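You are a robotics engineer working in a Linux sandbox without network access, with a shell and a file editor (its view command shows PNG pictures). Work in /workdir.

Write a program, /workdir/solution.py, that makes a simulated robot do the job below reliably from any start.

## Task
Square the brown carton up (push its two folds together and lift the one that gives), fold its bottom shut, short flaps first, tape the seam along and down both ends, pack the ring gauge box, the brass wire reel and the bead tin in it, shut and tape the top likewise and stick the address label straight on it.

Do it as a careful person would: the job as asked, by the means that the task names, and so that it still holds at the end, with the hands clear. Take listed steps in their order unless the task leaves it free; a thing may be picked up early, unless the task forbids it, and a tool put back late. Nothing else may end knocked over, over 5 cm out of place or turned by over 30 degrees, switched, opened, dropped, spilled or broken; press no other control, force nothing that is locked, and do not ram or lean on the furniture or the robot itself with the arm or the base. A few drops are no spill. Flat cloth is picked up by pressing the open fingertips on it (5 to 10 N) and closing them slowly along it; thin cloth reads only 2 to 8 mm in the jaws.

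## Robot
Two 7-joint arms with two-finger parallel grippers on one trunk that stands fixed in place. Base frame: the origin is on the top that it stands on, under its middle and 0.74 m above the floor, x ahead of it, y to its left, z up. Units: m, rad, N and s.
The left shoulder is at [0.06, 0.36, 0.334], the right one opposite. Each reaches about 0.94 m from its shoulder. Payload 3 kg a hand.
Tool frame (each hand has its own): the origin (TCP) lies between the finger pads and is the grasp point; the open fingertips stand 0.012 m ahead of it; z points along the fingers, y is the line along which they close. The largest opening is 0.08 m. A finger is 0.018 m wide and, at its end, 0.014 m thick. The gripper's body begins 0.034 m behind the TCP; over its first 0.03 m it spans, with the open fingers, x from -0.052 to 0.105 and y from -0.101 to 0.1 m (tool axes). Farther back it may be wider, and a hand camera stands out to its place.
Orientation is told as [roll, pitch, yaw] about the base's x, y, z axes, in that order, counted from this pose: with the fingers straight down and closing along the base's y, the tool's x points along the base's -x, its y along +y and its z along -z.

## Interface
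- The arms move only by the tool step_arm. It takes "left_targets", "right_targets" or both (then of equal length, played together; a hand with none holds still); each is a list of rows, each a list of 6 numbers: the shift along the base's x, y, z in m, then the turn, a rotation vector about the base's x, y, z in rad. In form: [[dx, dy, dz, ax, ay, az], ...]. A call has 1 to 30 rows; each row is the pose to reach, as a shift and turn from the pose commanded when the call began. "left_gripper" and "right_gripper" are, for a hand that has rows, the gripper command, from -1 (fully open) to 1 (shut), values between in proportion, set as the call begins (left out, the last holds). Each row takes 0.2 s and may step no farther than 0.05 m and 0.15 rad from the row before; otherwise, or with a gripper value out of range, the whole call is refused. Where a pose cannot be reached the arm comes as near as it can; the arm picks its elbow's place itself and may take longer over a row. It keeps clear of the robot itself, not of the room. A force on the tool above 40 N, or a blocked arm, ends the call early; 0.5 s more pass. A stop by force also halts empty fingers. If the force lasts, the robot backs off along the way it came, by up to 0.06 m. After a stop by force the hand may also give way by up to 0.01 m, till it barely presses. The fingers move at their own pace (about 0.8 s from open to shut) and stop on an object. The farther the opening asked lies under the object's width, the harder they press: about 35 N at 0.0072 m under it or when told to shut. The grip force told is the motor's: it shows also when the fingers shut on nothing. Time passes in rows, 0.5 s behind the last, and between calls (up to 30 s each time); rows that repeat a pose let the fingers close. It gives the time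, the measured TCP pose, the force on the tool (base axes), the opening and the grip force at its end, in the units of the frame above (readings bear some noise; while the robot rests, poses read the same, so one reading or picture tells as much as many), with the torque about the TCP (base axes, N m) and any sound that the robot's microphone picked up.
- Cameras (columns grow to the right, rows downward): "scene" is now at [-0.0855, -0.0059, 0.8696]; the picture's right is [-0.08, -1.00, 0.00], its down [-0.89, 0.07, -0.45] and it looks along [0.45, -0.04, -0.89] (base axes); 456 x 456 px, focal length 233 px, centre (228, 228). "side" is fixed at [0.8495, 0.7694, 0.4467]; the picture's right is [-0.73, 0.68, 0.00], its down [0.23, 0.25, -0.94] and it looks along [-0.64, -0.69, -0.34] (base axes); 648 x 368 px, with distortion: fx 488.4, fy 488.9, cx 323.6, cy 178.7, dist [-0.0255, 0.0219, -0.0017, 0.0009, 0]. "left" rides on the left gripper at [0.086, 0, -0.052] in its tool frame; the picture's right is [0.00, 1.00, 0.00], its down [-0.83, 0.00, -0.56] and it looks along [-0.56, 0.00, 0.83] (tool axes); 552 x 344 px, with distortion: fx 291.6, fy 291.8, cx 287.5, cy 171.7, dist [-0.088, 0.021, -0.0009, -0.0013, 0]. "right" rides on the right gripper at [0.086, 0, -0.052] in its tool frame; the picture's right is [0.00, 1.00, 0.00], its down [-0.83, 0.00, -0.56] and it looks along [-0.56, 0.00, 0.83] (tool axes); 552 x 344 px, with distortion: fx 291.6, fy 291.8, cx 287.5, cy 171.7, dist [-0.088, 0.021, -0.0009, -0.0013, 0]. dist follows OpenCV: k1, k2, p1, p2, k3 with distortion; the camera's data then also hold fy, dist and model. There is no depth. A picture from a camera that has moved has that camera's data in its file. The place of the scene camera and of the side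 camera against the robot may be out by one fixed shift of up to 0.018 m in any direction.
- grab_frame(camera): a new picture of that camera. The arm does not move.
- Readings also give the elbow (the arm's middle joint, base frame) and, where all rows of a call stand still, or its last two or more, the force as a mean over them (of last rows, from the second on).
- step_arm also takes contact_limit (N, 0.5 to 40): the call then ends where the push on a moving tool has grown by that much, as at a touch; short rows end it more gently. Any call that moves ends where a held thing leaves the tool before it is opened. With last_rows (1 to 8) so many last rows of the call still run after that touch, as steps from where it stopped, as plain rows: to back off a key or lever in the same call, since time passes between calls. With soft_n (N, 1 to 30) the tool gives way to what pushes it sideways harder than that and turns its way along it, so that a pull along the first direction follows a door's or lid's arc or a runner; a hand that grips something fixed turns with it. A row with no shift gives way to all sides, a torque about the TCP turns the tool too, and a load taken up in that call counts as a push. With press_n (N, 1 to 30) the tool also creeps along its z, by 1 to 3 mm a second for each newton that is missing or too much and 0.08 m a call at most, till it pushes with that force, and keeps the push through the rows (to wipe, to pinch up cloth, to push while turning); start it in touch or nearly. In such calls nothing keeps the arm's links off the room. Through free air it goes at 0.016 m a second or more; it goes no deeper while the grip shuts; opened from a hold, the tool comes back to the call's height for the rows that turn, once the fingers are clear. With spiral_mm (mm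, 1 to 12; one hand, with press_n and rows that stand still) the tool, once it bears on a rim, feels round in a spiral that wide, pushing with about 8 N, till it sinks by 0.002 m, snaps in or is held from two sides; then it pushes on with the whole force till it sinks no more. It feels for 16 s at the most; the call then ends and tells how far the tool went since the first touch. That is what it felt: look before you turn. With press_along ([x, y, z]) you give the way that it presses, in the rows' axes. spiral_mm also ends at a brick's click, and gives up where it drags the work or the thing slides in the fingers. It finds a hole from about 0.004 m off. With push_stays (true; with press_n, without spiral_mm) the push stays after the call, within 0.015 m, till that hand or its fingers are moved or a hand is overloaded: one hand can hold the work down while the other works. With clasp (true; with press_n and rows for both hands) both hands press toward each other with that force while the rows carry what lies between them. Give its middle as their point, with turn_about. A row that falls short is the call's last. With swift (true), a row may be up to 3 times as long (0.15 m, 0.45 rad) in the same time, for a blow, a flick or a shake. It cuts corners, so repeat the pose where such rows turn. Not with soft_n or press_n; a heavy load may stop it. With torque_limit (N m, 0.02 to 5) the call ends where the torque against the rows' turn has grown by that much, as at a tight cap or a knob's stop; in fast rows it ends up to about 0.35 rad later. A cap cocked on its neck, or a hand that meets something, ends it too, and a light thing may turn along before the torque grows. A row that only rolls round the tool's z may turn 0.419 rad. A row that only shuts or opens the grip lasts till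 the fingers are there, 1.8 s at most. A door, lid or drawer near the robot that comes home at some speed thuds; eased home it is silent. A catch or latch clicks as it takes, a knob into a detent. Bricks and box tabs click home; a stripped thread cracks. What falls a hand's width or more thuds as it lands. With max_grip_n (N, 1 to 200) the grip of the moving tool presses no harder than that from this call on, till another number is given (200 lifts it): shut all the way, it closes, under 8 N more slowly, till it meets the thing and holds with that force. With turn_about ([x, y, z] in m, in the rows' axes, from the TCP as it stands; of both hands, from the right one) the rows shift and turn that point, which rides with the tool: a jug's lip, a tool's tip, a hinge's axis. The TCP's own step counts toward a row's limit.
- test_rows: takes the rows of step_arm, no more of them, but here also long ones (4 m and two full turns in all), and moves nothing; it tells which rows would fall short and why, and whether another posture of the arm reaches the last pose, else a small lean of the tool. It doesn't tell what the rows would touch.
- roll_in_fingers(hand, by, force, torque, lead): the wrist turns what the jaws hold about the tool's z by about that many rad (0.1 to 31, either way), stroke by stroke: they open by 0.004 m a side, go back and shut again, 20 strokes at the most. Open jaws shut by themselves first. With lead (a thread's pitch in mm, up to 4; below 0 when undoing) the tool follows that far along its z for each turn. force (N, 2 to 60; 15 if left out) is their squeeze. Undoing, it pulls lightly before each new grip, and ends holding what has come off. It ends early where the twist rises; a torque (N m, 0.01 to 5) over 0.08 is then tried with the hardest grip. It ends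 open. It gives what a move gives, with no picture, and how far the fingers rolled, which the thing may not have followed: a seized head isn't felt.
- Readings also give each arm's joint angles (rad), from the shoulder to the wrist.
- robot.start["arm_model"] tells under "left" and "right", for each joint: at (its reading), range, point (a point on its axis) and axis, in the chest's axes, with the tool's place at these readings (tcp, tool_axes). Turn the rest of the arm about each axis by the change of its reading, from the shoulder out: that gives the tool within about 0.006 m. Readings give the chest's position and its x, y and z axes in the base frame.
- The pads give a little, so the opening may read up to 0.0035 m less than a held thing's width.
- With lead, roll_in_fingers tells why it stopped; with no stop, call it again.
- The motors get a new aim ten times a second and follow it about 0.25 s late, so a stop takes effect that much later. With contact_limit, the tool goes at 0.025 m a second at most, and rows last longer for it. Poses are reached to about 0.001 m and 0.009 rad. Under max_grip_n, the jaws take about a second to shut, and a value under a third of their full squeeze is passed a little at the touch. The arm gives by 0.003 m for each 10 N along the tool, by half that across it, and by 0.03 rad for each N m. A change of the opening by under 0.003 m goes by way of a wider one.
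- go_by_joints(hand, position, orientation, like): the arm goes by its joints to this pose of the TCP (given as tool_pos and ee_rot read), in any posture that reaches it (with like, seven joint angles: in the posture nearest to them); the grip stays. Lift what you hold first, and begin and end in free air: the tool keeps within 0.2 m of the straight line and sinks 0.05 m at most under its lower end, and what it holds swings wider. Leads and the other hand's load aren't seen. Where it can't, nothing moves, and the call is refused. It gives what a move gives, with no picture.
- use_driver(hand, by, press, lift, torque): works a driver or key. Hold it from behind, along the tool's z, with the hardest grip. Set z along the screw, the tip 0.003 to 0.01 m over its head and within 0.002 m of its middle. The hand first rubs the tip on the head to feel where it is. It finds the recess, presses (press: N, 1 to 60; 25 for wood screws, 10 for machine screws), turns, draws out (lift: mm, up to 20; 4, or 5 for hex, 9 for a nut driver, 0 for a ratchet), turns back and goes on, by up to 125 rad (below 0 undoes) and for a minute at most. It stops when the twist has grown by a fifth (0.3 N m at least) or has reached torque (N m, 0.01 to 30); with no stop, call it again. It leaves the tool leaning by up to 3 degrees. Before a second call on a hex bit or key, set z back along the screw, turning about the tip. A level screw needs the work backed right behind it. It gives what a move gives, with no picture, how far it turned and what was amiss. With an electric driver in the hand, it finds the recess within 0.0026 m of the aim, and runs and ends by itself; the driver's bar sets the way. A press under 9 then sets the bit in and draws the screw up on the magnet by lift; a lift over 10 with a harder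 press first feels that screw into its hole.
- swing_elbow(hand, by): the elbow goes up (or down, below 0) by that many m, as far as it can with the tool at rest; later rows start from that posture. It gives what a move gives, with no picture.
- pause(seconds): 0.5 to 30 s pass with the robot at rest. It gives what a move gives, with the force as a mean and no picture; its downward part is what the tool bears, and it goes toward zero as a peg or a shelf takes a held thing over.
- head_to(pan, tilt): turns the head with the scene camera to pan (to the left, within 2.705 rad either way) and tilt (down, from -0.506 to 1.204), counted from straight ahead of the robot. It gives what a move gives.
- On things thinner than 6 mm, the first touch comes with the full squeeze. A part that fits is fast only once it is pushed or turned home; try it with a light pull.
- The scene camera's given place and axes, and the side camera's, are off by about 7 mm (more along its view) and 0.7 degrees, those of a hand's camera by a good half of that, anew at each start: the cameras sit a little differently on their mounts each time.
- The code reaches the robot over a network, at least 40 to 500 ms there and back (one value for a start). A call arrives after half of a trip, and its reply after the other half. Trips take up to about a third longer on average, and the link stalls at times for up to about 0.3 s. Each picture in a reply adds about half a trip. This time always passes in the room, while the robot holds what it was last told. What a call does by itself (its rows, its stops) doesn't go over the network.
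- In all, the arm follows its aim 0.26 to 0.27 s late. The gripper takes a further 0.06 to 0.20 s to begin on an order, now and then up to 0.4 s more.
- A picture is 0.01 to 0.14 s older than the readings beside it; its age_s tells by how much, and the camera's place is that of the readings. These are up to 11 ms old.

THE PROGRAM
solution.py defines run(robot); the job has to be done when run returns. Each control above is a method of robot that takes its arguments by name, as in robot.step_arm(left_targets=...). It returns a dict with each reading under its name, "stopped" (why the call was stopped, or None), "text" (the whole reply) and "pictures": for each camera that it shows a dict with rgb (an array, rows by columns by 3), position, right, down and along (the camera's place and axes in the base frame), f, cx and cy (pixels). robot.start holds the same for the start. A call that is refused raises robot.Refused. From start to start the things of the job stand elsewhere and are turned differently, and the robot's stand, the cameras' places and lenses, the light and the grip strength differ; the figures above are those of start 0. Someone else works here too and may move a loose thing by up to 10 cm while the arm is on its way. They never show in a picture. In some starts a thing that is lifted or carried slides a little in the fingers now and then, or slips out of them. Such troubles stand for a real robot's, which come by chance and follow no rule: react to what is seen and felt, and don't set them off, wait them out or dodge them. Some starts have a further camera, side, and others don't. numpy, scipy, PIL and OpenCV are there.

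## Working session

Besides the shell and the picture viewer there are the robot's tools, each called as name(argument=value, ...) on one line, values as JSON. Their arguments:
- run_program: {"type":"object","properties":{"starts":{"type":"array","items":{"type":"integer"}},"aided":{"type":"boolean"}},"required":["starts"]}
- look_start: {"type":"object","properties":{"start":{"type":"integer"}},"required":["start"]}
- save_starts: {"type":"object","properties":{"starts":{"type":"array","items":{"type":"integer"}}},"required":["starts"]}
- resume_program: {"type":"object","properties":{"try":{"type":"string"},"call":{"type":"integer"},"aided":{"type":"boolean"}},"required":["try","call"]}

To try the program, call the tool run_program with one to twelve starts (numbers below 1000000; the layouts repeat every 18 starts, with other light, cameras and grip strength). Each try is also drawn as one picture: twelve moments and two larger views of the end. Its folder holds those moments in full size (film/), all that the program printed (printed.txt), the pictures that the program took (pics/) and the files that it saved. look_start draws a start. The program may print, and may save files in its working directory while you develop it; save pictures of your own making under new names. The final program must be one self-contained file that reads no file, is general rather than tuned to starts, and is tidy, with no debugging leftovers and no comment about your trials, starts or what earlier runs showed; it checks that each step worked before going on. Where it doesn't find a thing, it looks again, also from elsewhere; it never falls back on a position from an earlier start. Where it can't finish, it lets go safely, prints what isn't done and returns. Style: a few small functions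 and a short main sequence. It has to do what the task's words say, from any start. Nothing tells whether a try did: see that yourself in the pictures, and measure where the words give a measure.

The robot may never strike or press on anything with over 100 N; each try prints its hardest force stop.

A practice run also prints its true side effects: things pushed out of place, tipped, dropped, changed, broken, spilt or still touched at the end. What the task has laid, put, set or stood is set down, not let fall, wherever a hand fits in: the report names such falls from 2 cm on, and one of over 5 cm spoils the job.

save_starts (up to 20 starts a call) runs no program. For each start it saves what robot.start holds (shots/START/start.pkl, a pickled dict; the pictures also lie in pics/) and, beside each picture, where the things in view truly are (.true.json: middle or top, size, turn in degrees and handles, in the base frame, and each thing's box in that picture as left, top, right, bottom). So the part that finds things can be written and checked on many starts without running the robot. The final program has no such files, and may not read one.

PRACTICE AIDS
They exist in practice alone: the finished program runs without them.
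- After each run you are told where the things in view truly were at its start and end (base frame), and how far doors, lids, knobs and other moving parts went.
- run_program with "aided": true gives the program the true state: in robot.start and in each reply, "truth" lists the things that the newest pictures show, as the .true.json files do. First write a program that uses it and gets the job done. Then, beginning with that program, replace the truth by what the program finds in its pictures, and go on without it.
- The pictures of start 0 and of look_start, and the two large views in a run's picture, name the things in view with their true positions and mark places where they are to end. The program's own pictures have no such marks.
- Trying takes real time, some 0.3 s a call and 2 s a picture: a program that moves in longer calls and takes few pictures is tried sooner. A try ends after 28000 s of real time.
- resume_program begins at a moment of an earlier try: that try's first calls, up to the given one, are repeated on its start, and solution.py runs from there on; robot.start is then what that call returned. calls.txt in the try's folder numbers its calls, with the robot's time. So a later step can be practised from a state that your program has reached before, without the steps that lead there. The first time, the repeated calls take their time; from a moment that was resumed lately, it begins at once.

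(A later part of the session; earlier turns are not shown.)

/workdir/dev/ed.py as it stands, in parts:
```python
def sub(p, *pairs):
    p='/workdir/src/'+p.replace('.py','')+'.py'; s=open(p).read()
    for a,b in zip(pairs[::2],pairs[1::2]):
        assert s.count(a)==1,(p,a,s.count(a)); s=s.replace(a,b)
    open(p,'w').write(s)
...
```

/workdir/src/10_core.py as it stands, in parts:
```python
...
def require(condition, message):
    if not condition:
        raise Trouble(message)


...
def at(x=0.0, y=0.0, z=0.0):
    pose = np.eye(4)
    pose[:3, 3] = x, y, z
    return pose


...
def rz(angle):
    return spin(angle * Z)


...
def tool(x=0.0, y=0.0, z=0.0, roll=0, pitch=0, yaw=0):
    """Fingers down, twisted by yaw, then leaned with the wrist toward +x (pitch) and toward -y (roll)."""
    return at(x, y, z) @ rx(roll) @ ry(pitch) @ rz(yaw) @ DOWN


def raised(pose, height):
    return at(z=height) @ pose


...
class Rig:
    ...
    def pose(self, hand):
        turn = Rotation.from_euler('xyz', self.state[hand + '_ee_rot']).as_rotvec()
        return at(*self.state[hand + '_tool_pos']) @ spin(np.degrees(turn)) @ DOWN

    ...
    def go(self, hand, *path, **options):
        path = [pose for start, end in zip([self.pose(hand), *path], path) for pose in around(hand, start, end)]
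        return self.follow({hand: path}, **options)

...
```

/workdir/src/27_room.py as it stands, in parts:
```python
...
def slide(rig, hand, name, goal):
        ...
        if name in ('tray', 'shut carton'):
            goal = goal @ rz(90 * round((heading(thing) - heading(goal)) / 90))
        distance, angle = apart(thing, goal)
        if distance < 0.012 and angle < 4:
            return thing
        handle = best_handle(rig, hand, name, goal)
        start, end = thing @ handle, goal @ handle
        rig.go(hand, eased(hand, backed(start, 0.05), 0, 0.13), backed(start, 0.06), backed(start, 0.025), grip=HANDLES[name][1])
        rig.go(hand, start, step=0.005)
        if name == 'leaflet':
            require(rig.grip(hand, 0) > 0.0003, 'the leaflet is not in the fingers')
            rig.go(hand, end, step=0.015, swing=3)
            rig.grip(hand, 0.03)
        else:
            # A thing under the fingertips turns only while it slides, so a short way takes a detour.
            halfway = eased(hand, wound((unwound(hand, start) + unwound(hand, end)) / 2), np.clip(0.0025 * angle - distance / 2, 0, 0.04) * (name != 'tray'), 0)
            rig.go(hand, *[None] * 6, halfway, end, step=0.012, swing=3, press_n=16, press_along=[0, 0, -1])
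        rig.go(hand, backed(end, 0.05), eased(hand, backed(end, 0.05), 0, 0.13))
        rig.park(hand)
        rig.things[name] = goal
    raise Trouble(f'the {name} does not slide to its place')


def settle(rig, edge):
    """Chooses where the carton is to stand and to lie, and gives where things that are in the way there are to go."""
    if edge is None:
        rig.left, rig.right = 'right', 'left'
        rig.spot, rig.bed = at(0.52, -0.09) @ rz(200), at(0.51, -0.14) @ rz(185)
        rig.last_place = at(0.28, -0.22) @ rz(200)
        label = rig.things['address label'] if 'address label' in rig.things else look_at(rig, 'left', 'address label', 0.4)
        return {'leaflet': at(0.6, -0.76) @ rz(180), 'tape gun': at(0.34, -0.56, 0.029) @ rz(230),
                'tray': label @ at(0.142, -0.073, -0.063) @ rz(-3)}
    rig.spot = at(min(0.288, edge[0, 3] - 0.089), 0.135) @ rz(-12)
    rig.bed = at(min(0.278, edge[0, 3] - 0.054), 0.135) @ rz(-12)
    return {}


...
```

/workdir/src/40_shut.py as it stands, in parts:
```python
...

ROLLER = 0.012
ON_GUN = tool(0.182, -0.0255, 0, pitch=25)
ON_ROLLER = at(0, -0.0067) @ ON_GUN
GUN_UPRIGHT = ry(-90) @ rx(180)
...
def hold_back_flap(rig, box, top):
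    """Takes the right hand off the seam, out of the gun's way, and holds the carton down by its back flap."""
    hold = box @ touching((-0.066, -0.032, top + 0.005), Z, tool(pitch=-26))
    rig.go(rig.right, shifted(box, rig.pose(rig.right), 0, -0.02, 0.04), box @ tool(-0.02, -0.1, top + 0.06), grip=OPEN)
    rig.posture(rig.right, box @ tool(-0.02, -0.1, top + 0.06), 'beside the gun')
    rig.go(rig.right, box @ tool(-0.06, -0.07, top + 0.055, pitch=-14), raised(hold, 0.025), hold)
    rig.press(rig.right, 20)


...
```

```bash
cd /workdir; cat dev/scen.py; cat dev/plan.py; cat dev/envs.py
```

```text
"""scen.py LAYOUTS phases [-o] [-a] [=frozen] [spot=x,y,yaw] [bed=x,y,yaw] [lean=a]: checks (or optimises) the postures"""
from plan import *
EDGE={11:(.372,0),12:(.372,0),16:(.372,0),13:(.322,0),3:(.75,0),4:(.75,8),5:(.344,43)}
GUN={0:(0.0675,0.559,10),2:(0.062,0.641,-10),6:(0.016,0.56,10),11:(0.037,0.641,-9.5),12:(0.016,0.56,10),16:(0.037,0.641,-9.5),13:(-0.04,0.595,1),3:(0.283,-0.605,190),4:(0.289,-0.597,177),5:(-0.369,0.433,45)}
GUNPTS = np.array([(0, 0, 0, 1), (.04, -.03, 0, 1), (.105, -.053, 0, 1), (.2, -.026, 0, 1), (.24, -.026, 0, 1), (.28, -.026, 0, 1), (.19, -.012, -.025, 1), (.19, -.06, -.025, 1), (.16, -.03, -.025, 1)]); GUNRAD = np.array([.02, .03, .056, .016, .016, .016, .01, .01, .01])
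def record(k, phases, G=None, over={}):
    G = G or program(); at, rz = G['at'], G['rz']; f = Ideal(G); f.rig = rig = G['Rig'](f); T = layout(k); fr = lambda n: at(*T[n]['centre']) @ rz(T[n]['yaw'])
    G['Rig'].view = lambda s, h: None
    if not hasattr(G['Rig'], 'p0'): G['Rig'].p0 = G['Rig'].posture
    def posture(s, h, pose, purpose): f.purpose = purpose; s.p0(h, pose, purpose)
    G['Rig'].posture = posture
    g = GUN.get(k, GUN[0]); known = {'tape gun': at(*g[:2], .029) @ rz(g[2]), 'address label': fr('address label') @ rz(-90), **{n: fr(n) for n in G['ITEMS']}}
    known['tray'] = at(*np.mean([known[n][:2, 3] for n in G['ITEMS']], axis=0), .012) @ rz(T['bead tin']['yaw']); c = T.get('brown carton', {'centre': [.25, .135], 'yaw': 90} if k != 3 else {'centre': [.096, -.185], 'yaw': -90})
    if k in (3, 4): known['tray'][:2, 3] = {3: (.058, .172), 4: (.088, .151)}[k]
    known['flat carton'] = at(*c['centre'][:2]) @ rz(c['yaw'] - 90)
    if k in (3, 4): known['leaflet'] = at(*T['carton leaflet']['centre'][:2]) @ rz(T['carton leaflet']['yaw'] - 90)
    rig.things = dict(known); f.rows[0]['things'] = dict(known)
    def glance(rig, view, name, reach=0):
        if name in G['ITEMS']: rig.things[name] = rig.things['tray'] @ np.linalg.inv(known['tray']) @ known[name]
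        return True
    G.update(require=lambda c, m: None, glance=glance, fit=lambda v, m, guess, *a: (guess, 1.0), tape_shows=lambda *a: True); G.setdefault('is_packed0', G['is_packed']); G.setdefault('stow0', G['stow'])
    G['is_packed'] = lambda rig, n: G['is_packed0'](rig, n) and rig.held.get('last') == n
    G['stow'] = lambda rig, n: (G['stow0'](rig, n), rig.held.update(last=n))
    G["recognise"] = lambda rig, v, st, *a: st[0] if st[0][1:3] == (90, 90) else st[-1]; G['attempt'] = lambda rig, f, *a: f(rig) or True
    d, yaw = EDGE.get(k, (.422, 0)); E = rz(yaw) @ at(d); aside = G['settle'](rig, None if k in (3, 4) else E); rig.views = []
    if 'tray' in aside: aside['tray'] = aside['tray'] @ rz(90 * round((G['heading'](known['tray']) - G['heading'](aside['tray'])) / 90))
    for n in list(aside):
        if n in over: aside[n] = at(*over[n][:2], known[n][2, 3]) @ rz(over[n][2])
    over = {n: v for n, v in over.items() if n not in aside}; G['settle'] = lambda *a: aside
    if not {'make', 'all'} & set(phases): rig.homes = {n: ('right', known[n]) for n in aside}; rig.things.update(aside); f.rows[0]['things'] = dict(rig.things)
    for n, v in over.items():
        if n in ('spot', 'bed'): setattr(rig, n, at(*v[:2]) @ rz(v[2]))
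        elif n.isupper(): G[n] = v[0] if len(v) == 1 else v
        elif n == 'var': pass
        elif n == 'swap': rig.left, rig.right = ('right', 'left') if v[0] else ('left', 'right')
        else: rig.things[n] = at(*v[:2], known[n][2, 3]) @ rz(v[2])
    if 'var' in over:
        V = np.diag([(1, 1, 1, 1), (1, -1, 1, 1), (-1, -1, 1, 1), (-1, 1, 1, 1)][int(over['var'][0])]); rig.spot, rig.bed = rig.spot @ V, rig.bed @ V; rig.left, rig.right = ('left', 'right') if rig.spot[1, 1] > 0 else ('right', 'left')
        pr = lambda P: P @ np.diag([1, np.sign(np.linalg.det(P)), 1, 1]); u0, p1, a0 = G['unwound'], G['Rig'].posture, G['apart']
        G['unwound'] = lambda h, P: u0(h, pr(P)); G['Rig'].posture = lambda s, h, P, n: p1(s, h, pr(P), n); G['apart'] = lambda a, b: a0(pr(a), pr(b))
    S, L, U, R = G['Standing'], G['Lying'], G['UPSIDE_DOWN'], G['UPRIGHT']
    first = {'square': G['FLAT'], 'stand': L(90), 'shut': S(U, 0, 0, 0), 'lay': S(U, 90, 90, 90, True), 'stand2': L(90, True), 'splay': S(R, 0, 0, 0), 'pack': S(R, G['SPLAY'], 0, 0), 'shut2': S(R, G['SPLAY'], 0, 0)}
    steps = G['STEPS']; steps = {x.__name__.split('_')[0] + ('2' if x in steps[:i] else ''): x for i, x in enumerate(steps)}
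    def tape(rig, rim):
        b = rig.box; P = b @ at(0, .2, rim + .02) @ G['rx'](-10) @ G['GUN_UPRIGHT'] @ G['ON_ROLLER']; rig.held[rig.left] = 'tape gun'
        rig.posture(rig.right, b @ G['touching']((0, -.082, rim + .006), G['Z'], G['tool'](roll=10, yaw=90)), 'back flap'); rig.posture(rig.left, P, 'taping'); G['tape_seam'](rig, b, rim)
    extra = {'tape': lambda r: tape(r, U), 'tape2': lambda r: tape(r, R), 'short': lambda r: G['fold_short_flaps'](r, r.box, U), 'short2': lambda r: G['fold_short_flaps'](r, r.box, R),
             'long': lambda r: G['fold_long_flaps'](r, r.box, S(U, 0, 0, 62)), 'long2': lambda r: G['fold_long_flaps'](r, r.box, S(R, G['SPLAY'], 0, 62))}
    first.update(tape=S(U, 90, 90, 90, True), long=S(U, 0, 0, 62), short=S(U, 0, 0, 0)); names = list(steps)[1:]; steps.update(extra)
    for p in (names if phases == ['all'] else phases):
        rig.stages = [first.get(p, S(R, 90, 90, 90, True))]; rig.box = rig.bed if len(rig.stages[0]) == 2 else rig.spot; steps[p](rig)
    feeder = known['address label'] @ at(-.026, 0, -.0375); LOW = np.r_[MOV, HAND]
    def env(r, h, C):
        def gap(frame, size, i=MOV): return boxgap(C[:, i], RAD[i], frame, size).min(1)
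        st = set(r['stack']); g = [gap(E @ at(-1, 0, -.05), (2, 3, .1)), gap(feeder, (.12, .12, .075), MOV if 'take_label' in st else LOW)]
        g.append(gap(r['things']['tray'] @ at(z=.005), (.15, .15, .035)))
        if k in (3, 4):
            g.append(gap(E @ at(.5, 0, .5), (1, 3, 3), LOW)); g.append(gap(at(0, -1.5, .5), (3, 1, 3), LOW))
            g.append(gap(r['things']['leaflet'] @ G['BOARD'] @ at(-.151), (.302, .42, .004), MOV if 'slide' in st and {'make_room', 'put_back'} & st else LOW))
        if r['held'].get(h) == 'tape gun' and 'tape_seam' in st:
            gp = (r['P'][h] @ np.linalg.inv(G['ON_GUN']) @ GUNPTS.T).T[:, :3]; u = [boxgap(gp, GUNRAD, feeder, (.12, .12, .075)).min(), gaps(gp, GUNRAD, POLE[:, :3], POLE[:, 3]).min()]
            u += [(np.hypot(*(gp[:, :2] - (.06, y)).T) - GUNRAD - .08).min() for y in (.36, -.36)] + [boxgap(gp, GUNRAD, E @ at(.5, 0, .5), (1, 3, 3)).min()] * (k in (3, 4)); g.append(0 * g[0] + min(u) + .01)
        for o in HANDS:
            if r['held'].get(o) == 'tape gun':
                gp = (r['P'][o] @ np.linalg.inv(G['ON_GUN']) @ GUNPTS.T).T[:, :3]; i = idx('l2', 'l3', 'l4', 'l5', 'l5b') if o == h else MOV; g.append(gaps(C[:, i], RAD[i], gp, GUNRAD).min((-1, -2)))
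        if 'put_back' in st and 'shut carton' in r['things']: g.append(.01 + gap(r['things']['shut carton'] @ at(z=.05), (.16, .22, .105), LOW))
        if r['stages'] and {'pack', 'shut_and_tape'} & st:
            H = r['stages'][0].rim + (.075 if 'tape_seam' not in st else 0); g.append(.015 + gap(r['box'] @ at(z=H / 2), (.16, .22, H)))
        nm = ['table', 'feeder', 'tray'] + ['wall', 'wall2', 'leaflet'] * (k in (3, 4)) + ['gunenv'] * (r['held'].get(h) == 'tape gun' and 'tape_seam' in st) + ['gun'] * sum(r['held'].get(o) == 'tape gun' for o in HANDS) + ['carton', 'carton2']
        r['parts'] = dict(zip(nm, np.array(g)[:, 0]))
        return np.min(g, 0)
    return f, env
def overrides(): return {a.split('=')[0].replace('_', ' '): [float(x) for x in a.split('=')[1].split(',')] for a in sys.argv[1:] if '=' in a[1:]}
if __name__ == '__main__':
    ks = sys.argv[1].split(','); plans = []
    for k in ks:
        f, env = record(int(k), sys.argv[2].split(','), over=overrides()); plans.append(Plan(f.rows, f.posts, env, '-o' not in sys.argv))
    if '-o' in sys.argv:
        out = optimise(plans, start_free=True)
        for key, like in out.items(): print(*key, like.tolist())
        if '-w' in sys.argv:
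            import re; s = open('/workdir/src/10_core.py').read(); P = program()['POSTURES']
            for (name, h), like in out.items():
                v = list(P[name]); v[f.rig.left != 'left'] = [float(x) + 0 for x in like]; s = re.sub(rf"    '{name}': \(.*", f"    '{name}': {tuple(v)},".replace('-0.0,', '0.0,'), s)
            open('/workdir/src/10_core.py', 'w').write(s)
    for k, p in zip(ks, plans): print(k, 'total %.1f' % p.report('-a' in sys.argv, k))
"""records the program's paths with an ideal robot and optimises its postures"""
import sys, glob, json, traceback, numpy as np
from vk import *
np.set_printoptions(precision=2, suppress=True, linewidth=200)
def program(extra=''):
    G = {}; exec(compile(''.join(open(f).read() for f in sorted(glob.glob('/workdir/src/*.py'))) + extra, 'src', 'exec'), G); return G
DOWN = np.diag([-1., 1, -1, 1]); HANDS = ('left', 'right'); SKIP = ('call', 'follow', 'move', 'go', 'grip', 'posture', 'roll', 'press', '<lambda>', '<listcomp>', '<genexpr>', 'hold')
class Ideal:
    Refused = RuntimeError
    def __init__(s, G):
        s.G = G; s.P = {h: fk(h, G['POSTURES']['park'][0]) for h in HANDS}; s.o = dict.fromkeys(HANDS, .08); s.rows = []; s.posts = [(0, h, 'park', np.array(G['POSTURES']['park'][0])) for h in HANDS]; s.start = s.state(); s.rig = None; s.row()
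    def state(s, stop=None):
        d = {'stopped': stop, 'text': ''}
        for h, P in s.P.items(): d.update({h + '_tool_pos': P[:3, 3], h + '_ee_rot': Rot.from_matrix((P @ DOWN)[:3, :3]).as_euler('xyz'), h + '_contact_force': np.zeros(3), h + '_torque': np.zeros(3), h + '_opening': s.o[h], h + '_joint angles': np.full(7, 9.)})
        return d
    def where(s):
        f = [f for f in traceback.extract_stack() if f.filename == 'src' and f.name not in SKIP]; s.stack = [x.name for x in f]; return f'{f[-1].name}:{f[-1].name[:4]}+{f[-1].lineno - s.G[f[-1].name].__code__.co_firstlineno if f[-1].name in s.G else f[-1].lineno}' if f else 'start'
    def row(s, w='start', force=False):
        if s.rows and not force and all(np.linalg.norm(s.P[h][:3, 3] - s.rows[-1]['P'][h][:3, 3]) < .022 and np.trace(s.P[h][:3, :3].T @ s.rows[-1]['P'][h][:3, :3]) > 2.99 for h in HANDS): return
        s.rows.append({'w': w, 'P': dict(s.P), 'o': dict(s.o), 'stack': getattr(s, 'stack', []), 'box': getattr(s.rig, 'box', None), 'stages': list(getattr(s.rig, 'stages', [])), 'held': dict(getattr(s.rig, 'held', {})), 'things': dict(getattr(s.rig, 'things', {}))})
    def step_arm(s, **k):
        w = s.where(); P0 = dict(s.P); hs = [h for h in HANDS if h + '_targets' in k]; n = len(k[hs[0] + '_targets'])
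        for h in hs:
            if h + '_gripper' in k: s.o[h] = .04 * (1 - k[h + '_gripper']) or (.047 if w.startswith('pick') else 0)
        for i in range(n):
            for h in hs:
                r = np.array(k[h + '_targets'][i]); P = P0[h].copy(); P[:3, 3] += r[:3]; P[:3, :3] = Rot.from_rotvec(r[3:]).as_matrix() @ P[:3, :3]; s.P[h] = P
            if 'contact_limit' in k and w.startswith('tape_seam') and i == int(n * .6): break
            s.row(w, i == n - 1)
        return s.state('as was asked' if 'contact_limit' in k and w[:4] not in ('pick', 'stow', 'push') else None)
    def go_by_joints(s, hand, position, orientation, like):
        P = np.eye(4); P[:3, 3] = position; P[:3, :3] = Rot.from_euler('xyz', orientation).as_matrix(); s.P[hand] = P @ DOWN; w = s.where()
        s.posts.append((len(s.rows), hand, s.purpose, np.array(like))); s.row(w, True); return s.state()
    def grab_frame(s, **k): pass
    def pause(s, **k): return s.state()
def layout(k):
    T = {}
    for f in glob.glob(f'/workdir/shots/{k}/pics/*.true.json'):
        d = json.load(open(f)); d = d if isinstance(d, list) else d.get('things', d)
        for t in d: T[t['name']] = t
    return T
def soft(x, good, scale): return np.maximum(0, (good - x) / scale) ** 2
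GOOD = {'lim': (.25, .2), 'sv': (.06, .02), 'err': (-.002, .004), 'own': (.035, .03), 'fore': (.02, .03), 'pole': (.025, .03), 'env': (.03, .025), 'arms': (.075, .04), 'cross': (.04, .03)}
class Stretch:
    """one hand from a posture point to its next"""
    def __init__(s, rows, t0, t1, h, name, like, env, only=False):
        s.t0, s.t1, s.h, s.name, s.like = t0, t1, h, name, like; R = rows[t0:t1]; s.w = [r['w'] for r in R]
        F = family(h, R[0]['P'][h], .05 if only or name == 'park' else .12, lim=(2.6, 2.6))
        s.dead = not len(F)
        if s.dead: F = like[None]
        if only or name == 'park': F = F[[np.linalg.norm(F - like, axis=1).argmin()]]
        s.Q, sv, err = track(h, F, [r['P'][h] for r in R]); s.C = C = spheres(h, s.Q, np.array([r['o'][h] for r in R]))
        s.m = {'lim': np.minimum(s.Q - LO, HI - s.Q).min(-1), 'sv': sv, 'err': -err, 'own': pair(C, FAR, C, NEAR), 'fore': pair(C, HAND, C, FORE), 'pole': pole(C), 'env': np.stack([env(r, h, C[:, i]) for i, r in enumerate(R)], 1)}
        s.cost = sum(soft(v.min(1), *GOOD[k]) + .5 * soft(v, *GOOD[k]).mean(1) for k, v in s.m.items()); s.i = s.near(like)
    def near(s, like): return np.linalg.norm(s.Q[:, 0] - like, axis=1).argmin()
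def between(A, B): return {'arms': pair(A, ARM, B, ARM), 'cross': np.minimum(pair(A, ARM, B, ALLH), pair(A, ALLH, B, ARM))}
class Plan:
    def __init__(s, rows, posts, env, only=False):
        s.S = []; s.rows = rows
        for h in HANDS:
            ps = [p for p in posts if p[1] == h]
            s.S += [Stretch(rows, p[0], t1, h, p[2], p[3], env, only) for p, t1 in zip(ps, [p[0] for p in ps[1:]] + [len(rows)]) if t1 > p[0]]
    def other(s, st): return np.concatenate([x.C[x.i] for x in s.S if x.h != st.h])[st.t0:st.t1]
    def costs(s, st):
        c = st.cost.copy(); ok = np.flatnonzero(c < c.min() + 12); c += 50; c[ok] -= 50
        c[ok] += sum(soft(v.min(1), *GOOD[k]) + .5 * soft(v, *GOOD[k]).mean(1) for k, v in between(st.C[ok], s.other(st)).items())
        c = np.minimum(c, 30); near = np.linalg.norm(st.Q[:, None, 0] - st.Q[None, :, 0], axis=2) < .3; c = .5 * c + .5 * (near * c).max(1) + 1.0 * (near.sum(1) < 4)
        for x in s.S:
            if x.h == st.h and x.t1 == st.t0: c += jump(st.Q[:, 0] - x.Q[x.i, -1])
            if x.h == st.h and x.t0 == st.t1: c += jump(st.Q[:, -1] - x.Q[x.i, 0])
        return c
    def report(s, all=False, tag=''):
        tot = 0
        for st in sorted(s.S, key=lambda x: x.t0):
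            m = {**{k: v[st.i] for k, v in st.m.items()}, **between(st.C[st.i], s.other(st))}; c = sum(soft(v.min(), *GOOD[k]) for k, v in m.items()); tot += c
            bad = [f"{k}{np.minimum(st.Q[st.i, v.argmin()] - LO, HI - st.Q[st.i, v.argmin()]).argmin() + 1 if k == 'lim' else ''}={v.min():.3f}@{st.w[v.argmin()]}" for k, v in m.items() if soft(v.min(), *GOOD[k]) > .55 and not (k == 'env' and (st.w[v.argmin()].startswith('fold_short') and v.min() > 0 or st.w[v.argmin()].startswith('stow')))]
            j = [np.linalg.norm(st.Q[st.i, 0] - x.Q[x.i, -1]) for x in s.S if x.h == st.h and x.t1 == st.t0]
            if j and j[0] > 2.2 and st.name != 'park': bad.append(f'jump={j[0]:.1f}')
            if bad or all or st.dead: print(tag, st.name, st.h[0].upper(), 'DEAD' if st.dead else str(np.round(st.Q[st.i, 0], 1).tolist()).replace(', ', ' '), *bad)
        return tot
def jump(d): d = np.linalg.norm(d, axis=-1); return .1 * d + .7 * np.maximum(d - 1.7, 0) ** 2
def optimise(plans, rounds=3, start_free=False):
    """one like-vector for each named posture point, over all plans"""
    names = list(dict.fromkeys((st.name, st.h) for p in plans for st in sorted(p.S, key=lambda x: x.t0) if st.name != 'park' and not any(st.name.startswith(a[1:]) for a in sys.argv if a[0] == '='))); out = {}
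    if start_free:
        for p in plans:
            for st in p.S: st.i = st.cost.argmin() if (st.name, st.h) in names else st.i
    for _ in range(rounds):
        for key in names:
            sts = [(p, st) for p in plans for st in p.S if (st.name, st.h) == key]; C = [p.costs(st) for p, st in sts]
            cand = np.round(np.vstack([st.Q[np.argsort(c)[:12], 0] for (p, st), c in zip(sts, C)]), 1)
            like = min(cand, key=lambda l: sum(c[st.near(l)] ** 1.5 + .01 * np.linalg.norm(st.Q[st.near(l), 0] - l) for (p, st), c in zip(sts, C))); out[key] = like
            for p, st in sts: st.i = st.near(like)
    return out
"""envs.py K phases [overrides] [-o]: smallest gap of each kind for each stretch"""
from scen import *
f, env = record(int(sys.argv[1]), sys.argv[2].split(','), over=overrides()); p = Plan(f.rows, f.posts, env, '-o' not in sys.argv)
if '-o' in sys.argv: print({k:v.tolist() for k,v in optimise([p],start_free=True).items()})
for st in sorted(p.S,key=lambda s:s.t0):
    best={}
    for t in range(st.t1-st.t0):
        r=p.rows[st.t0+t]; env(r,st.h,st.C[st.i,t][None])
        for k,v in r['parts'].items():
            if v<best.get(k,(.03,))[0]: best[k]=(v,st.w[t])
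    m={**{k:v[st.i] for k,v in st.m.items() if k in('own','pole','lim','fore')},**between(st.C[st.i],p.other(st))}
    for k,v in m.items():
        if v.min()<{'lim':.12,'arms':.05,'fore':.005}.get(k,.025): best[k]=(v.min(),st.w[v.argmin()])
    if best: print(st.name,st.h,' '.join(f'{k}={v:.3f}@{w.split(":")[1]}' for k,(v,w) in best.items()))
```

```bash
cd /workdir; cat dev/vk.py; cat dev/mk.py; cat dev/aid.py; cat dev/ed.py; cat dev/L.sh
```

```text
"""vectorised kinematics, sphere model and posture optimiser (right arm; left by mirroring)"""
import numpy as np
from scipy.spatial.transform import Rotation as Rot
LO = np.array([-2.862, -1.728, -2.862, 0.105, -2.862, -0.576, -3.648]); HI = np.array([2.862, 1.728, 2.862, 3.037, 2.862, 3.124, 2.077])
S0 = np.array([.06, -.36, .334]); M4 = np.diag([1., -1, 1, 1]); M3 = np.array([1., -1, 1])
def Rz(a):
    c, s = np.cos(a), np.sin(a); R = np.zeros(np.shape(a) + (3, 3)); R[..., 0, 0] = R[..., 1, 1] = c; R[..., 1, 0] = s; R[..., 0, 1] = -s; R[..., 2, 2] = 1; return R
def Ry(a):
    c, s = np.cos(a), np.sin(a); R = np.zeros(np.shape(a) + (3, 3)); R[..., 0, 0] = R[..., 2, 2] = c; R[..., 0, 2] = s; R[..., 2, 0] = -s; R[..., 1, 1] = 1; return R
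def chain(q):
    R1 = Rz(q[..., 0]); R2 = R1 @ Ry(q[..., 1]); R3 = R2 @ Rz(q[..., 2]); E = S0 + R3 @ [.0825, 0, .316]
    R4 = R3 @ Ry(q[..., 3]); W = E + R4 @ [-.0825, 0, .384]; R5 = R4 @ Rz(q[..., 4]); R6 = R5 @ Ry(q[..., 5])
    F = W - .088 * R6[..., 0]; R7 = R6 @ Rz(q[..., 6]); T = F + .207 * R7[..., 2]; S = S0 + 0 * E
    return T, R7, np.stack([S, S, S, E, W, W, F], -2), np.stack([R1[..., 2], R1[..., 1], R2[..., 2], R3[..., 1], R4[..., 2], R5[..., 1], R6[..., 2]], -2)
def jac(q):
    T, R, P, A = chain(q); return T, R, np.concatenate([np.cross(A, T[..., None, :] - P), A], -1).swapaxes(-1, -2)
def mir(h, P): return P if h == 'right' else M4 @ P @ M4
def fk(h, q):
    T, R, *_ = chain(np.asarray(q, float)); P = np.eye(4); P[:3, :3] = R; P[:3, 3] = T; return mir(h, P)
def family(h, P, ds=0.2, n=1500, lim=(2.0, 2.2)):
    P = mir(h, P); p, R = P[:3, 3], P[:3, :3]; a, b = np.hypot(.0825, .316), np.hypot(.0825, .384); off = np.arctan2(.0825, .316) + np.arctan2(.0825, .384)
    q7 = np.linspace(LO[6], HI[6], n); R6 = R @ Rz(-q7); W = p - .207 * R[:, 2] + .088 * R6[..., 0] - S0
    out = []
    with np.errstate(invalid='ignore'):
        q4 = np.arccos(((W * W).sum(1) - a * a - b * b) / (2 * a * b)) + off
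        w4 = Ry(-q4) @ [.0825, 0, .316] + [-.0825, 0, .384]; w6 = np.einsum('nji,nj->ni', R6, W); s5 = np.arcsin(-w6[:, 1] / w4[:, 0])
        for q5 in (s5, (2 * np.pi - s5) % (2 * np.pi) - np.pi):
            w5 = np.einsum('nij,nj->ni', Rz(-q5), w4); q6 = (np.arctan2(w5[:, 0], w5[:, 2]) - np.arctan2(w6[:, 0], w6[:, 2]) + 1) % (2 * np.pi) - 1
            R3 = R6 @ Ry(-q6) @ Rz(-q5) @ Ry(-q4)
            for sg in (1, -1):
                out.append(np.c_[np.arctan2(sg * R3[:, 1, 2], sg * R3[:, 0, 2]), sg * np.arccos(np.clip(R3[:, 2, 2], -1, 1)), np.arctan2(sg * R3[:, 2, 1], -sg * R3[:, 2, 0]), q4, q5, q6, q7])
        Q = np.vstack(out); Q = Q[((Q >= LO) & (Q <= HI)).all(1)]
    Q = Q[(abs(Q[:, 0]) < lim[0]) & (abs(Q[:, 2]) < lim[1])]; keep = []
    while len(Q): keep.append(Q[0]); Q = Q[np.linalg.norm(Q - Q[0], axis=1) > ds]
    return np.array(keep).reshape(-1, 7)
def track(h, q, poses, step=.025):
    """q (N,7) -> Q (N,T,7), smallest singular value (N,T), error (N,T)"""
    q = np.array(q, float); out, sv, err = [], [], []; prev = None; W = np.array([1, 1, 1, .3, .3, .3])[:, None]
    for P in poses:
        P = mir(h, P)
        if prev is not None and np.allclose(P, prev, atol=1e-6): out.append(q); sv.append(sv[-1]); err.append(err[-1]); continue
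        prev = P if prev is None else prev
        a = Rot.from_matrix(P[:3, :3] @ prev[:3, :3].T).as_rotvec(); d = P[:3, 3] - prev[:3, 3]; n = int(max(np.linalg.norm(d) / step, np.linalg.norm(a) / (3 * step))) + 1
        for i in [*range(1, n + 1), n]:
            T, R, J = jac(q); D = (Rot.from_rotvec(a * i / n).as_matrix() @ prev[:3, :3]) @ R.swapaxes(1, 2)
            e = np.c_[prev[:3, 3] + d * i / n - T, (D[:, 2, 1] - D[:, 1, 2]) / 2, (D[:, 0, 2] - D[:, 2, 0]) / 2, (D[:, 1, 0] - D[:, 0, 1]) / 2]
            dq = (J.swapaxes(1, 2) @ np.linalg.solve(J @ J.swapaxes(1, 2) + 2e-5 * np.eye(6), e[..., None]))[..., 0]; q = q + np.clip(dq, -.4, .4)
        JW = J * W; out.append(q); sv.append(np.sqrt(np.abs(np.linalg.eigvalsh(JW @ JW.swapaxes(1, 2))[:, 0]))); err.append(np.linalg.norm(e[:, :3], axis=1)); prev = P
    return np.stack(out, 1), np.stack(sv, 1), np.stack(err, 1)
LINKS = [('base', .095, 2), ('l1', .065, 3), ('l2', .062, 3), ('l3', .062, 3), ('l4', .06, 3), ('l5', .06, 2), ('l5b', .04, 3), ('l6', .055, 2), ('l7', .048, 3), ('l7b', .03, 1), ('hand', .032, 5), ('cam', .02, 2), ('box', .02, 1), ('fing', .012, 2)]
NAME = np.array([n for n, r, k in LINKS for _ in range(k)]); RAD = np.array([r for n, r, k in LINKS for _ in range(k)], 'f')
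def idx(*names): return np.flatnonzero(np.isin(NAME, names))
def spheres(h, q, opening=.04):
    T, R, P, A = chain(q); S, E, W, F = (P[..., i, :] for i in (0, 3, 4, 6)); a = [A[..., i, :] for i in range(7)]; x, y, z = (R[..., i] for i in range(3)); o = np.asarray(opening)[..., None] / 2 + .008
    seg = {'base': (S * [1, 1, 0], S * [1, 1, .3]), 'l1': (S * [1, 1, .42], S), 'l2': (S - .06 * a[1], S + .06 * a[1]), 'l3': (S + .07 * a[2], S + .24 * a[2]), 'l4': (E - .06 * a[3], E + .06 * a[3]),
           'l5': (W - .31 * a[4], W - .21 * a[4]), 'l5b': (W - .2 * a[4] + .08 * a[5], W + .08 * a[5]), 'l6': (W + .07 * a[5], W - .01 * a[5]), 'l7': (F - .04 * z, F + .08 * z), 'l7b': (F + .082 * z + .06 * x,) * 2,
           'hand': (T - .075 * y - .065 * z, T + .075 * y - .065 * z), 'cam': (T + .05 * x - .075 * z, T + .09 * x - .06 * z), 'box': (T - .037 * x - .065 * z,) * 2, 'fing': (T - o * y - .005 * z, T + o * y - .005 * z)}
    C = np.stack([seg[n][0] + (seg[n][1] - seg[n][0]) * t for n, r, k in LINKS for t in np.linspace(0, 1, k)], -2).astype('f')
    return C if h == 'right' else C * M3.astype('f')
POLE = np.array([(-.09 * t, 0, .85 * t, .025) for t in np.linspace(0, 1, 24)] + [(x, 0, .085, .035) for x in (-.06, 0, .06)] + [(0, 0, .02, .05)], 'f')
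def gaps(A, ra, B, rb):
    d = (A * A).sum(-1)[..., :, None] + (B * B).sum(-1)[..., None, :] - 2 * A @ B.swapaxes(-1, -2)
    return np.sqrt(np.maximum(d, 0)) - ra[:, None] - rb
def boxgap(C, r, frame, size):
    L = np.abs((C - frame[:3, 3]) @ frame[:3, :3]) - np.divide(size, 2)
    return np.linalg.norm(np.maximum(L, 0), axis=-1) + np.minimum(L.max(-1), 0) - r
FAR, NEAR, HAND, FORE = idx('l5b', 'l6', 'l7', 'l7b', 'hand', 'cam', 'box', 'fing'), idx('base', 'l1', 'l2'), idx('hand', 'cam', 'box'), idx('l5', 'l5b')
ARM = idx('base', 'l1', 'l2', 'l3', 'l4', 'l5', 'l5b', 'l6', 'l7', 'l7b'); MOV = idx('l3', 'l4', 'l5', 'l5b', 'l6', 'l7', 'l7b'); ALLH = idx('hand', 'cam', 'box', 'fing'); ALL = np.r_[MOV, ALLH]
def pair(A, i, B, j): return gaps(A[..., i, :], RAD[i], B[..., j, :], RAD[j]).min((-1, -2))
def pole(A): return gaps(A[..., ALL, :], RAD[ALL], POLE[:, :3], POLE[:, 3]).min((-1, -2))
"""mk.py [first last memrun memphase] -> solution.py with dev hook ; mk.py final -> plain"""
import sys,glob,pickle
a=sys.argv[1:]; src=''.join(open(f).read() for f in sorted(glob.glob('/workdir/src/*.py')))
if a[:1]!=['final']:
    until=max([int(x[1:]) for x in a if x[0]=='@'],default=0); a=[x for x in a if x[0]!='@']
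    fake=tuple(x for x in a if x.startswith('see_')); a=[None if x=='-' else x for x in a if x not in fake]+[None]*4; mem=None
    if a[2]:
        d=glob.glob(f'/workdir/runs/{a[2]}*')[0]; mem=f'{d}/mem_{a[3] or a[0]}.pkl'; print('resume',d.split('/')[-1],until or pickle.load(open(mem,'rb'))['n'])
    src+=f"\nimport sys; sys.path.insert(0,'/workdir/dev'); import aid\nrun=aid.wrap(globals(),{a[0]!r},{a[1]!r},{mem!r},{fake!r},{until})\n"
open('/workdir/solution.py','w').write(src); compile(src,'s','exec')
"""dev hook: logging, phases, truth"""
import numpy as np, pickle, json, traceback, cv2, os, time
np.set_printoptions(precision=4, suppress=True, linewidth=200)
class Spy:
    def __init__(s, robot, n0): s.r = robot; s.n = n0; s.start = robot.start; s.Refused = robot.Refused; s.truth = {}; s.tag = ''; s.last = robot.start; s.until = 0; s.trace = ()
    def __getattr__(s, name):
        def f(**k):
            try:
                if s.n < s.until:
                    n, nm, r = s.tape.pop(0); assert nm == name and n == s.n, f'replay mismatch at {s.n}: {nm} vs {name}'
                    if isinstance(r, str): raise s.Refused(r)
                else: r = getattr(s.r, name)(**k)
            except Exception as e:
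                pickle.dump((s.n, name, str(e)), open('tape.pkl', 'ab')); open('log.txt', 'a').write(f'REFUSED {name} {e}\n'); raise
            pickle.dump((s.n, name, r), open('tape.pkl', 'ab'))
            s.n += 1
            if name == 'grab_frame':
                c = k['camera']; s.truth.update({t['name']: t for t in r.get('truth', [])})
                pickle.dump({'pic': r['pictures'][c], 'truth': r.get('truth'), 'state': {a: b for a, b in s.last.items() if a not in ('pictures', 'truth', 'arm_model')}}, open(f'p{s.n:03d}_{s.tag}_{c}.pkl', 'wb'))
                open('log.txt', 'a').write(f'[{s.n}] pic {c}\n')
            elif 'left_tool_pos' in r:
                s.last = r
                hs = [h for h in ('left', 'right') if h + '_targets' in k or k.get('hand') == h] or ['left', 'right']
                ex = ' '.join(l.replace('hand out of reach, approached as far as the arm can','OOR')[:200] for l in r['text'].split('\n') if not l.startswith(('hardest press', 'left_', 'right_', 'time', 'chest', 'head pan', 'left joints allow', 'right joints allow', 'stops so far', 'stopped', 'truth')))
                why = (r['stopped'] or '').split(';')[0].replace('the force on the tool ', '').replace(' (the readings are from after the stop)', '')[:90]
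                for h in hs:
                    g = lambda key, n: np.round(r[h + key], n).tolist()
                    open('log.txt', 'a').write(f"[{s.n}] {name[:2]}{len(k.get(h+'_targets',[]))} {h[0].upper()} p={g('_tool_pos',4)} F={g('_contact_force',1)} T={g('_torque',1)} o={r[h+'_opening']} q={g('_joint angles',1)} {why} {ex}\n".replace(', ', ' '))
                if s.trace and any(fr.name in s.trace for fr in traceback.extract_stack()):
                    s.truth = {}; s.grab_frame(camera='scene'); open('log.txt', 'a').write(f'      {brief(s.truth)}\n')
            return r
        return f
def truth(rig, cams=('scene', 'left', 'right')):
    rig.robot.truth = {}
    for c in cams:
        if c in ('left', 'right', 'scene') or rig.has_side: rig.robot.grab_frame(camera=c)
    return rig.robot.truth
def brief(T):
    s = ' '.join(f"{n[13:].replace(' flap','').replace('bottom','b').replace('top','t').replace(' wall','W').replace(' ','')}={t['now']:.0f}" for n, t in sorted(T.items()) if 'now' in t)
    c = T.get('brown carton'); i = T.get('brown carton inside')
    s += ''.join(f" {n.split()[-1]}{T[n]['centre']}/{T[n]['yaw']:.0f}/{T[n]['tilt']}".replace(', ', ',') for n in ('ring gauge box', 'bead tin', 'brass wire reel', 'address label') if n in T and T[n]['centre'][1] > -0.03)
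    s += ''.join(f" tin/{T[n]['yaw']:.0f}" for n in ('bead tin',) if n in T)
    return f"{s} {c and (c['centre'], c['yaw'], c['tilt'])} {i and (i['top'], i['yaw'])}"
def peek(rig, tag='', cams=('scene', 'side')):
    T = truth(rig, cams); m = f'   [{rig.robot.n}] {tag} {brief(T)}'; print(m); open('log.txt', 'a').write(m + '\n'); return T
def keep(rig): return {k: [tuple(x) for x in v] if k == 'stages' else v for k, v in rig.__dict__.items() if k not in ('robot', 'state', 'views')}
def load_tape(path):
    f = open(path, 'rb'); out = []
    while True:
        try: out.append(pickle.load(f))
        except EOFError: return out
def wrap(G, first=None, last=None, mem=None, fake=(), until=0):
    def note(m, show=True):
        open('log.txt', 'a').write(m + '\n')
        if show: print(m)
    G['print'] = lambda *a: note(f'!! [{spies[0].n}] ' + ' '.join(map(str, a))[:170]); spies = []
    fit0 = G['fit']
    def fit(views, model, guess, reach, *a):
        P, sc = fit0(views, model, guess, reach, *a); import sys; fr = sys._getframe(1); fr.f_code.co_name[0] == '<' and 'stage' in fr.f_locals and note(f"   stage {tuple(fr.f_locals['stage'])[1:]}", False)
        note(f"   fit {fr.f_code.co_name} {fr.f_locals.get('name', '')} {P[:3, 3].round(4).tolist()} yaw {G['heading'](P @ G['rz'](90)) - 90:.1f} shear {np.degrees(P[:3, 0] @ P[:3, 1]):.1f} score {sc:.2f}", False)
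        return P, sc
    G['fit'] = fit
    def after(name, cams):
        f = G[name]
        def g(rig, *a, **k):
            note(f'-- {name}', False); r = f(rig, *a, **k)
            if cams and rig.aided:
                T = truth(rig, cams); note(f'   [{rig.robot.n}] {name} {brief(T)}', False)
            return r
        g.__name__ = name; G[name] = g
    for n in ('slide', 'give_way', 'look_at_carton', 'fold_long_flaps', 'take_gun', 'tape_seam', 'stow', 'take_label'):
        if n in G: after(n, ('scene',))
    for n in ('pick', 'return_gun', 'push_open', 'fold_short_flaps', 'hold_back_flap', 'let_go'):
        if n in G: after(n, ())
    def run(robot):
        m = pickle.load(open(mem, 'rb')) if mem else {'n': 0, 'vars': {}}
        spy = Spy(robot, m['n']); spies[:] = [spy]; rig = G['Rig'](spy); rig.has_side = 'side' in robot.start.get('pictures', {}); rig.__dict__.update(m['vars']); rig.aided = 'truth' in robot.start; spy.trace = [x[4:] for x in fake]
        if until:
            spy.until = until; spy.tape = [t for t in load_tape(os.path.dirname(mem) + '/tape.pkl') if t[0] >= m['n']]; rig.state = spy.last = m['state']
        if 'stages' in m['vars']: rig.stages = [G['Standing' if len(x) > 2 else 'Lying'](*x) for x in rig.stages]
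        rig.has_side = m['vars'].get('has_side', rig.has_side)
        steps = G['STEPS']; names = [f.__name__.split('_')[0] + ('2' if f in steps[:i] else '') for i, f in enumerate(steps)]
        try:
            for f, nm in list(zip(steps, names))[names.index(first) if first else 0: names.index(last) + 1 if last else None]:
                pickle.dump({'n': spy.n, 'state': rig.state, 'vars': keep(rig)}, open(f'mem_{nm}.pkl', 'wb'))
                spy.tag = nm; print(f'{nm}@{spy.n}', end=' '); open('log.txt', 'a').write(f'== {nm}\n'); ok = G['attempt'](rig, f); G['require'](ok, 'gave up')
            pickle.dump({'n': spy.n, 'state': rig.state, 'vars': keep(rig)}, open('mem_end.pkl', 'wb')); print('== end at call', spy.n)
        except Exception as e:
            print(f'FAILED at call {spy.n}:', repr(e)[:300], ' <- '.join(f'{f.name}:{f.lineno}' for f in traceback.extract_tb(e.__traceback__)[::-1][:5]))
        if last != 'collect': peek(rig, 'final')
    return run
def sub(p, *pairs):
    p='/workdir/src/'+p.replace('.py','')+'.py'; s=open(p).read()
    for a,b in zip(pairs[::2],pairs[1::2]):
        assert s.count(a)==1,(p,a,s.count(a)); s=s.replace(a,b)
    open(p,'w').write(s)
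def between(p,a,b=None):
    s=open('/workdir/src/'+p.replace('.py','')+'.py').read(); i=s.index(a); return s[i:s.index(b,i) if b else None]
L () 
{ 
    awk -v a=$2 -v b=$3 '{ if (match($0,/^ *\[[0-9]+\]/)) {n=substr($0,RSTART,RLENGTH); gsub(/[^0-9]/,"",n)}; if (n+0>=a && n+0<=b && $0 !~ /\] pic/) print}' $1/log.txt | cut -c1-${4:-210}
}
```

```bash
cd /workdir/dev; python - <<'E'
from ed import *
sub('27_room', """        rig.go(hand, start, step=0.005)
        if name == 'leaflet':
            require(""", """        if name == 'leaflet':
            rig.go(hand, start, step=0.005)
            require(""",
"""            # A thing under the fingertips turns""", """            rig.go(hand, raised(start, 0.007), step=0.005)
            rig.go(hand, raised(start, -0.015), step=0.002, contact_limit=4)
            start, end = [raised(pose, rig.pose(hand)[2, 3] - start[2, 3]) for pose in (start, end)]
            # A thing under the fingertips turns""",
"at(0.52, -0.09) @ rz(200), at(0.51", "at(0.51, -0.09) @ rz(206), at(0.51")
E
for k in 3 4; do python envs.py $k tape,tape2; done; python scen.py 3,4 all | sed 's/\[.*\] //'
```

```text
taping right leaflet=0.019@tape+19 arms=0.049@tape+31
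beside the gun left gun=0.002@tape+30 arms=0.049@tape+31
taping right leaflet=-0.016@tape+19 feeder=0.014@tape+33 lim=0.074@tape+36 own=0.006@tape+36
beside the gun left gun=0.001@tape+30
taping right leaflet=0.019@tape+19 arms=0.049@tape+31
beside the gun left gun=0.002@tape+30 arms=0.049@tape+31
taping right leaflet=-0.016@tape+19 feeder=0.016@tape+33 lim=0.074@tape+36 own=0.006@tape+36
beside the gun left gun=0.001@tape+30
3 park R env=-0.056@slide:slid+21
3 park R pole=-0.003@slide:slid+17 env=-0.013@slide:slid+29
3 park L sv=0.037@stand_up:stan+10
3 park R env=-0.009@fold_short_flaps:fold+7
3 front flap R own=0.009@fold_long_flaps:fold+21 jump=3.1
3 gun out R sv=0.045@fetch_gun:fetc+3 err=-0.008@fetch_gun:fetc+3 jump=2.7
3 beside the gun L env=0.002@tape_seam:tape+30
3 park L lim4=0.040@lay_down:lay_+16
3 left end R lim7=0.095@lay_down:lay_+19 jump=2.9
3 right end L jump=3.0
3 park L sv=0.037@stand_up:stan+10
3 splaying R jump=3.2
3 park L arms=0.035@pick:pick+16 cross=0.004@pick:pick+16
3 picking R arms=0.035@pick:pick+16 cross=0.004@pick:pick+16
3 park R env=-0.009@fold_short_flaps:fold+7
3 front flap R lim4=0.013@fold_long_flaps:fold+21 own=-0.028@fold_long_flaps:fold+21 jump=3.7
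3 gun out R sv=0.045@fetch_gun:fetc+3 err=-0.008@fetch_gun:fetc+3 jump=2.7
3 taping R lim4=0.074@tape_seam:tape+36 own=0.006@tape_seam:tape+36 env=-0.016@tape_seam:tape+19
3 beside the gun L env=0.001@tape_seam:tape+30
3 park R pole=-0.006@slide:slid+30 env=0.009@slide:slid+25
3 total 83.2
4 park R env=-0.056@slide:slid+30
4 park R pole=-0.007@slide:slid+24
4 park L env=-0.010@slide:slid+29
4 park L sv=0.037@stand_up:stan+10
4 front flap R own=0.009@fold_long_flaps:fold+21 jump=3.1
4 gun out R sv=0.045@fetch_gun:fetc+3 err=-0.008@fetch_gun:fetc+3 jump=2.7
4 beside the gun L env=0.002@tape_seam:tape+30
4 park L lim4=0.040@lay_down:lay_+16
4 left end R lim7=0.095@lay_down:lay_+19 jump=2.9
4 right end L env=0.011@lay_down:lay_+19 jump=3.0
4 park L sv=0.037@stand_up:stan+10
4 splaying R jump=3.2
4 park L cross=0.017@pick:pick+16
4 picking R cross=0.017@pick:pick+16
4 front flap R lim4=0.013@fold_long_flaps:fold+21 own=-0.028@fold_long_flaps:fold+21 jump=3.7
4 gun out R sv=0.045@fetch_gun:fetc+3 err=-0.008@fetch_gun:fetc+3 jump=2.7
4 taping R lim4=0.074@tape_seam:tape+36 own=0.006@tape_seam:tape+36 env=-0.016@tape_seam:tape+19
4 beside the gun L env=0.001@tape_seam:tape+30
4 park R pole=-0.028@close_in:clos+4
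4 park R lim7=0.070@slide:slid+25
4 total 79.9
```

```bash
cd /workdir/dev; python envs.py 0 tape,tape2; python - <<'E'
from ed import *
sub('40_shut', "Z, tool(pitch=-26))", "Z, tool(pitch=HP, yaw=HY))", "ROLLER = 0.012\n", "ROLLER = 0.012\nHP, HY = -26, 0\n")
E
for a in "HP=-26" "HP=-31" "HP=-35" "HP=-31 HY=20" "HP=-31 HY=-20"; do echo == $a; python envs.py 4 tape,tape2 $a -o; done
```

```text
taping left arms=0.030@tape+33
beside the gun right gun=0.015@tape+30 pole=-0.049@tape+37 arms=0.030@tape+33
taping left arms=0.044@tape+33
beside the gun right gun=0.015@tape+30 pole=-0.054@hold+5 arms=0.044@tape+33
== HP=-26
{('back flap', 'left'): [-0.5, 0.6, 1.3, 2.2, -0.9, 0.7, 0.2], ('taping', 'right'): [-1.5, 1.1, 1.4, 2.2, -2.4, 0.1, 1.4], ('beside the gun', 'left'): [-0.6, 1.3, 1.5, 2.1, -1.3, 1.4, -1.2]}
taping right leaflet=0.022@tape+19 own=0.022@tape+36 arms=0.049@tape+31
beside the gun left gun=0.009@tape+36 arms=0.049@tape+31
taping right leaflet=-0.012@tape+19 feeder=0.016@tape+33 lim=0.059@tape+36 own=0.002@tape+36
beside the gun left gun=0.009@tape+36
== HP=-31
{('back flap', 'left'): [-0.5, 0.6, 1.3, 2.2, -0.9, 0.7, 0.2], ('taping', 'right'): [-1.5, 1.1, 1.4, 2.2, -2.4, 0.1, 1.4], ('beside the gun', 'left'): [-0.6, 1.1, 1.6, 2.1, -1.1, 1.4, -1.3]}
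taping right leaflet=0.022@tape+19 own=0.022@tape+36 arms=0.049@tape+31
beside the gun left gun=0.023@tape+36 arms=0.049@tape+31
taping right leaflet=-0.012@tape+19 feeder=0.016@tape+33 lim=0.059@tape+36 own=0.002@tape+36
beside the gun left gun=0.022@tape+36
== HP=-35
{('back flap', 'left'): [-0.5, 0.6, 1.3, 2.2, -0.9, 0.7, 0.2], ('taping', 'right'): [-1.5, 1.1, 1.4, 2.2, -2.4, 0.1, 1.4], ('beside the gun', 'left'): [-0.6, 1.0, 1.4, 2.1, -1.1, 1.2, -1.3]}
taping right leaflet=0.022@tape+19 own=0.022@tape+36 arms=0.049@tape+31
beside the gun left wall=0.022@hold+5 arms=0.049@tape+31
taping right leaflet=-0.012@tape+19 feeder=0.016@tape+33 lim=0.059@tape+36 own=0.002@tape+36
beside the gun left wall=0.022@hold+5
== HP=-31 HY=20
{('back flap', 'left'): [-0.5, 0.6, 1.3, 2.2, -0.9, 0.7, 0.2], ('taping', 'right'): [-1.5, 1.1, 1.4, 2.2, -2.4, 0.1, 1.4], ('beside the gun', 'left'): [-0.6, 1.1, 1.6, 2.1, -1.1, 1.4, -1.3]}
taping right leaflet=0.022@tape+19 own=0.022@tape+36 arms=0.049@tape+31
beside the gun left gun=0.018@tape+36 arms=0.049@tape+31
taping right leaflet=-0.012@tape+19 feeder=0.016@tape+33 lim=0.059@tape+36 own=0.002@tape+36
beside the gun left gun=0.017@tape+36
== HP=-31 HY=-20
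{('back flap', 'left'): [-0.5, 0.6, 1.3, 2.2, -0.9, 0.7, 0.2], ('taping', 'right'): [-1.5, 1.1, 1.4, 2.2, -2.4, 0.1, 1.4], ('beside the gun', 'left'): [-0.6, 1.0, 1.6, 2.1, -1.1, 1.3, -1.3]}
taping right leaflet=0.022@tape+19 own=0.022@tape+36 arms=0.049@tape+31
beside the gun left gun=0.021@tape+30 arms=0.049@tape+31
taping right leaflet=-0.012@tape+19 feeder=0.016@tape+33 lim=0.059@tape+36 own=0.002@tape+36
beside the gun left gun=0.020@tape+30
```

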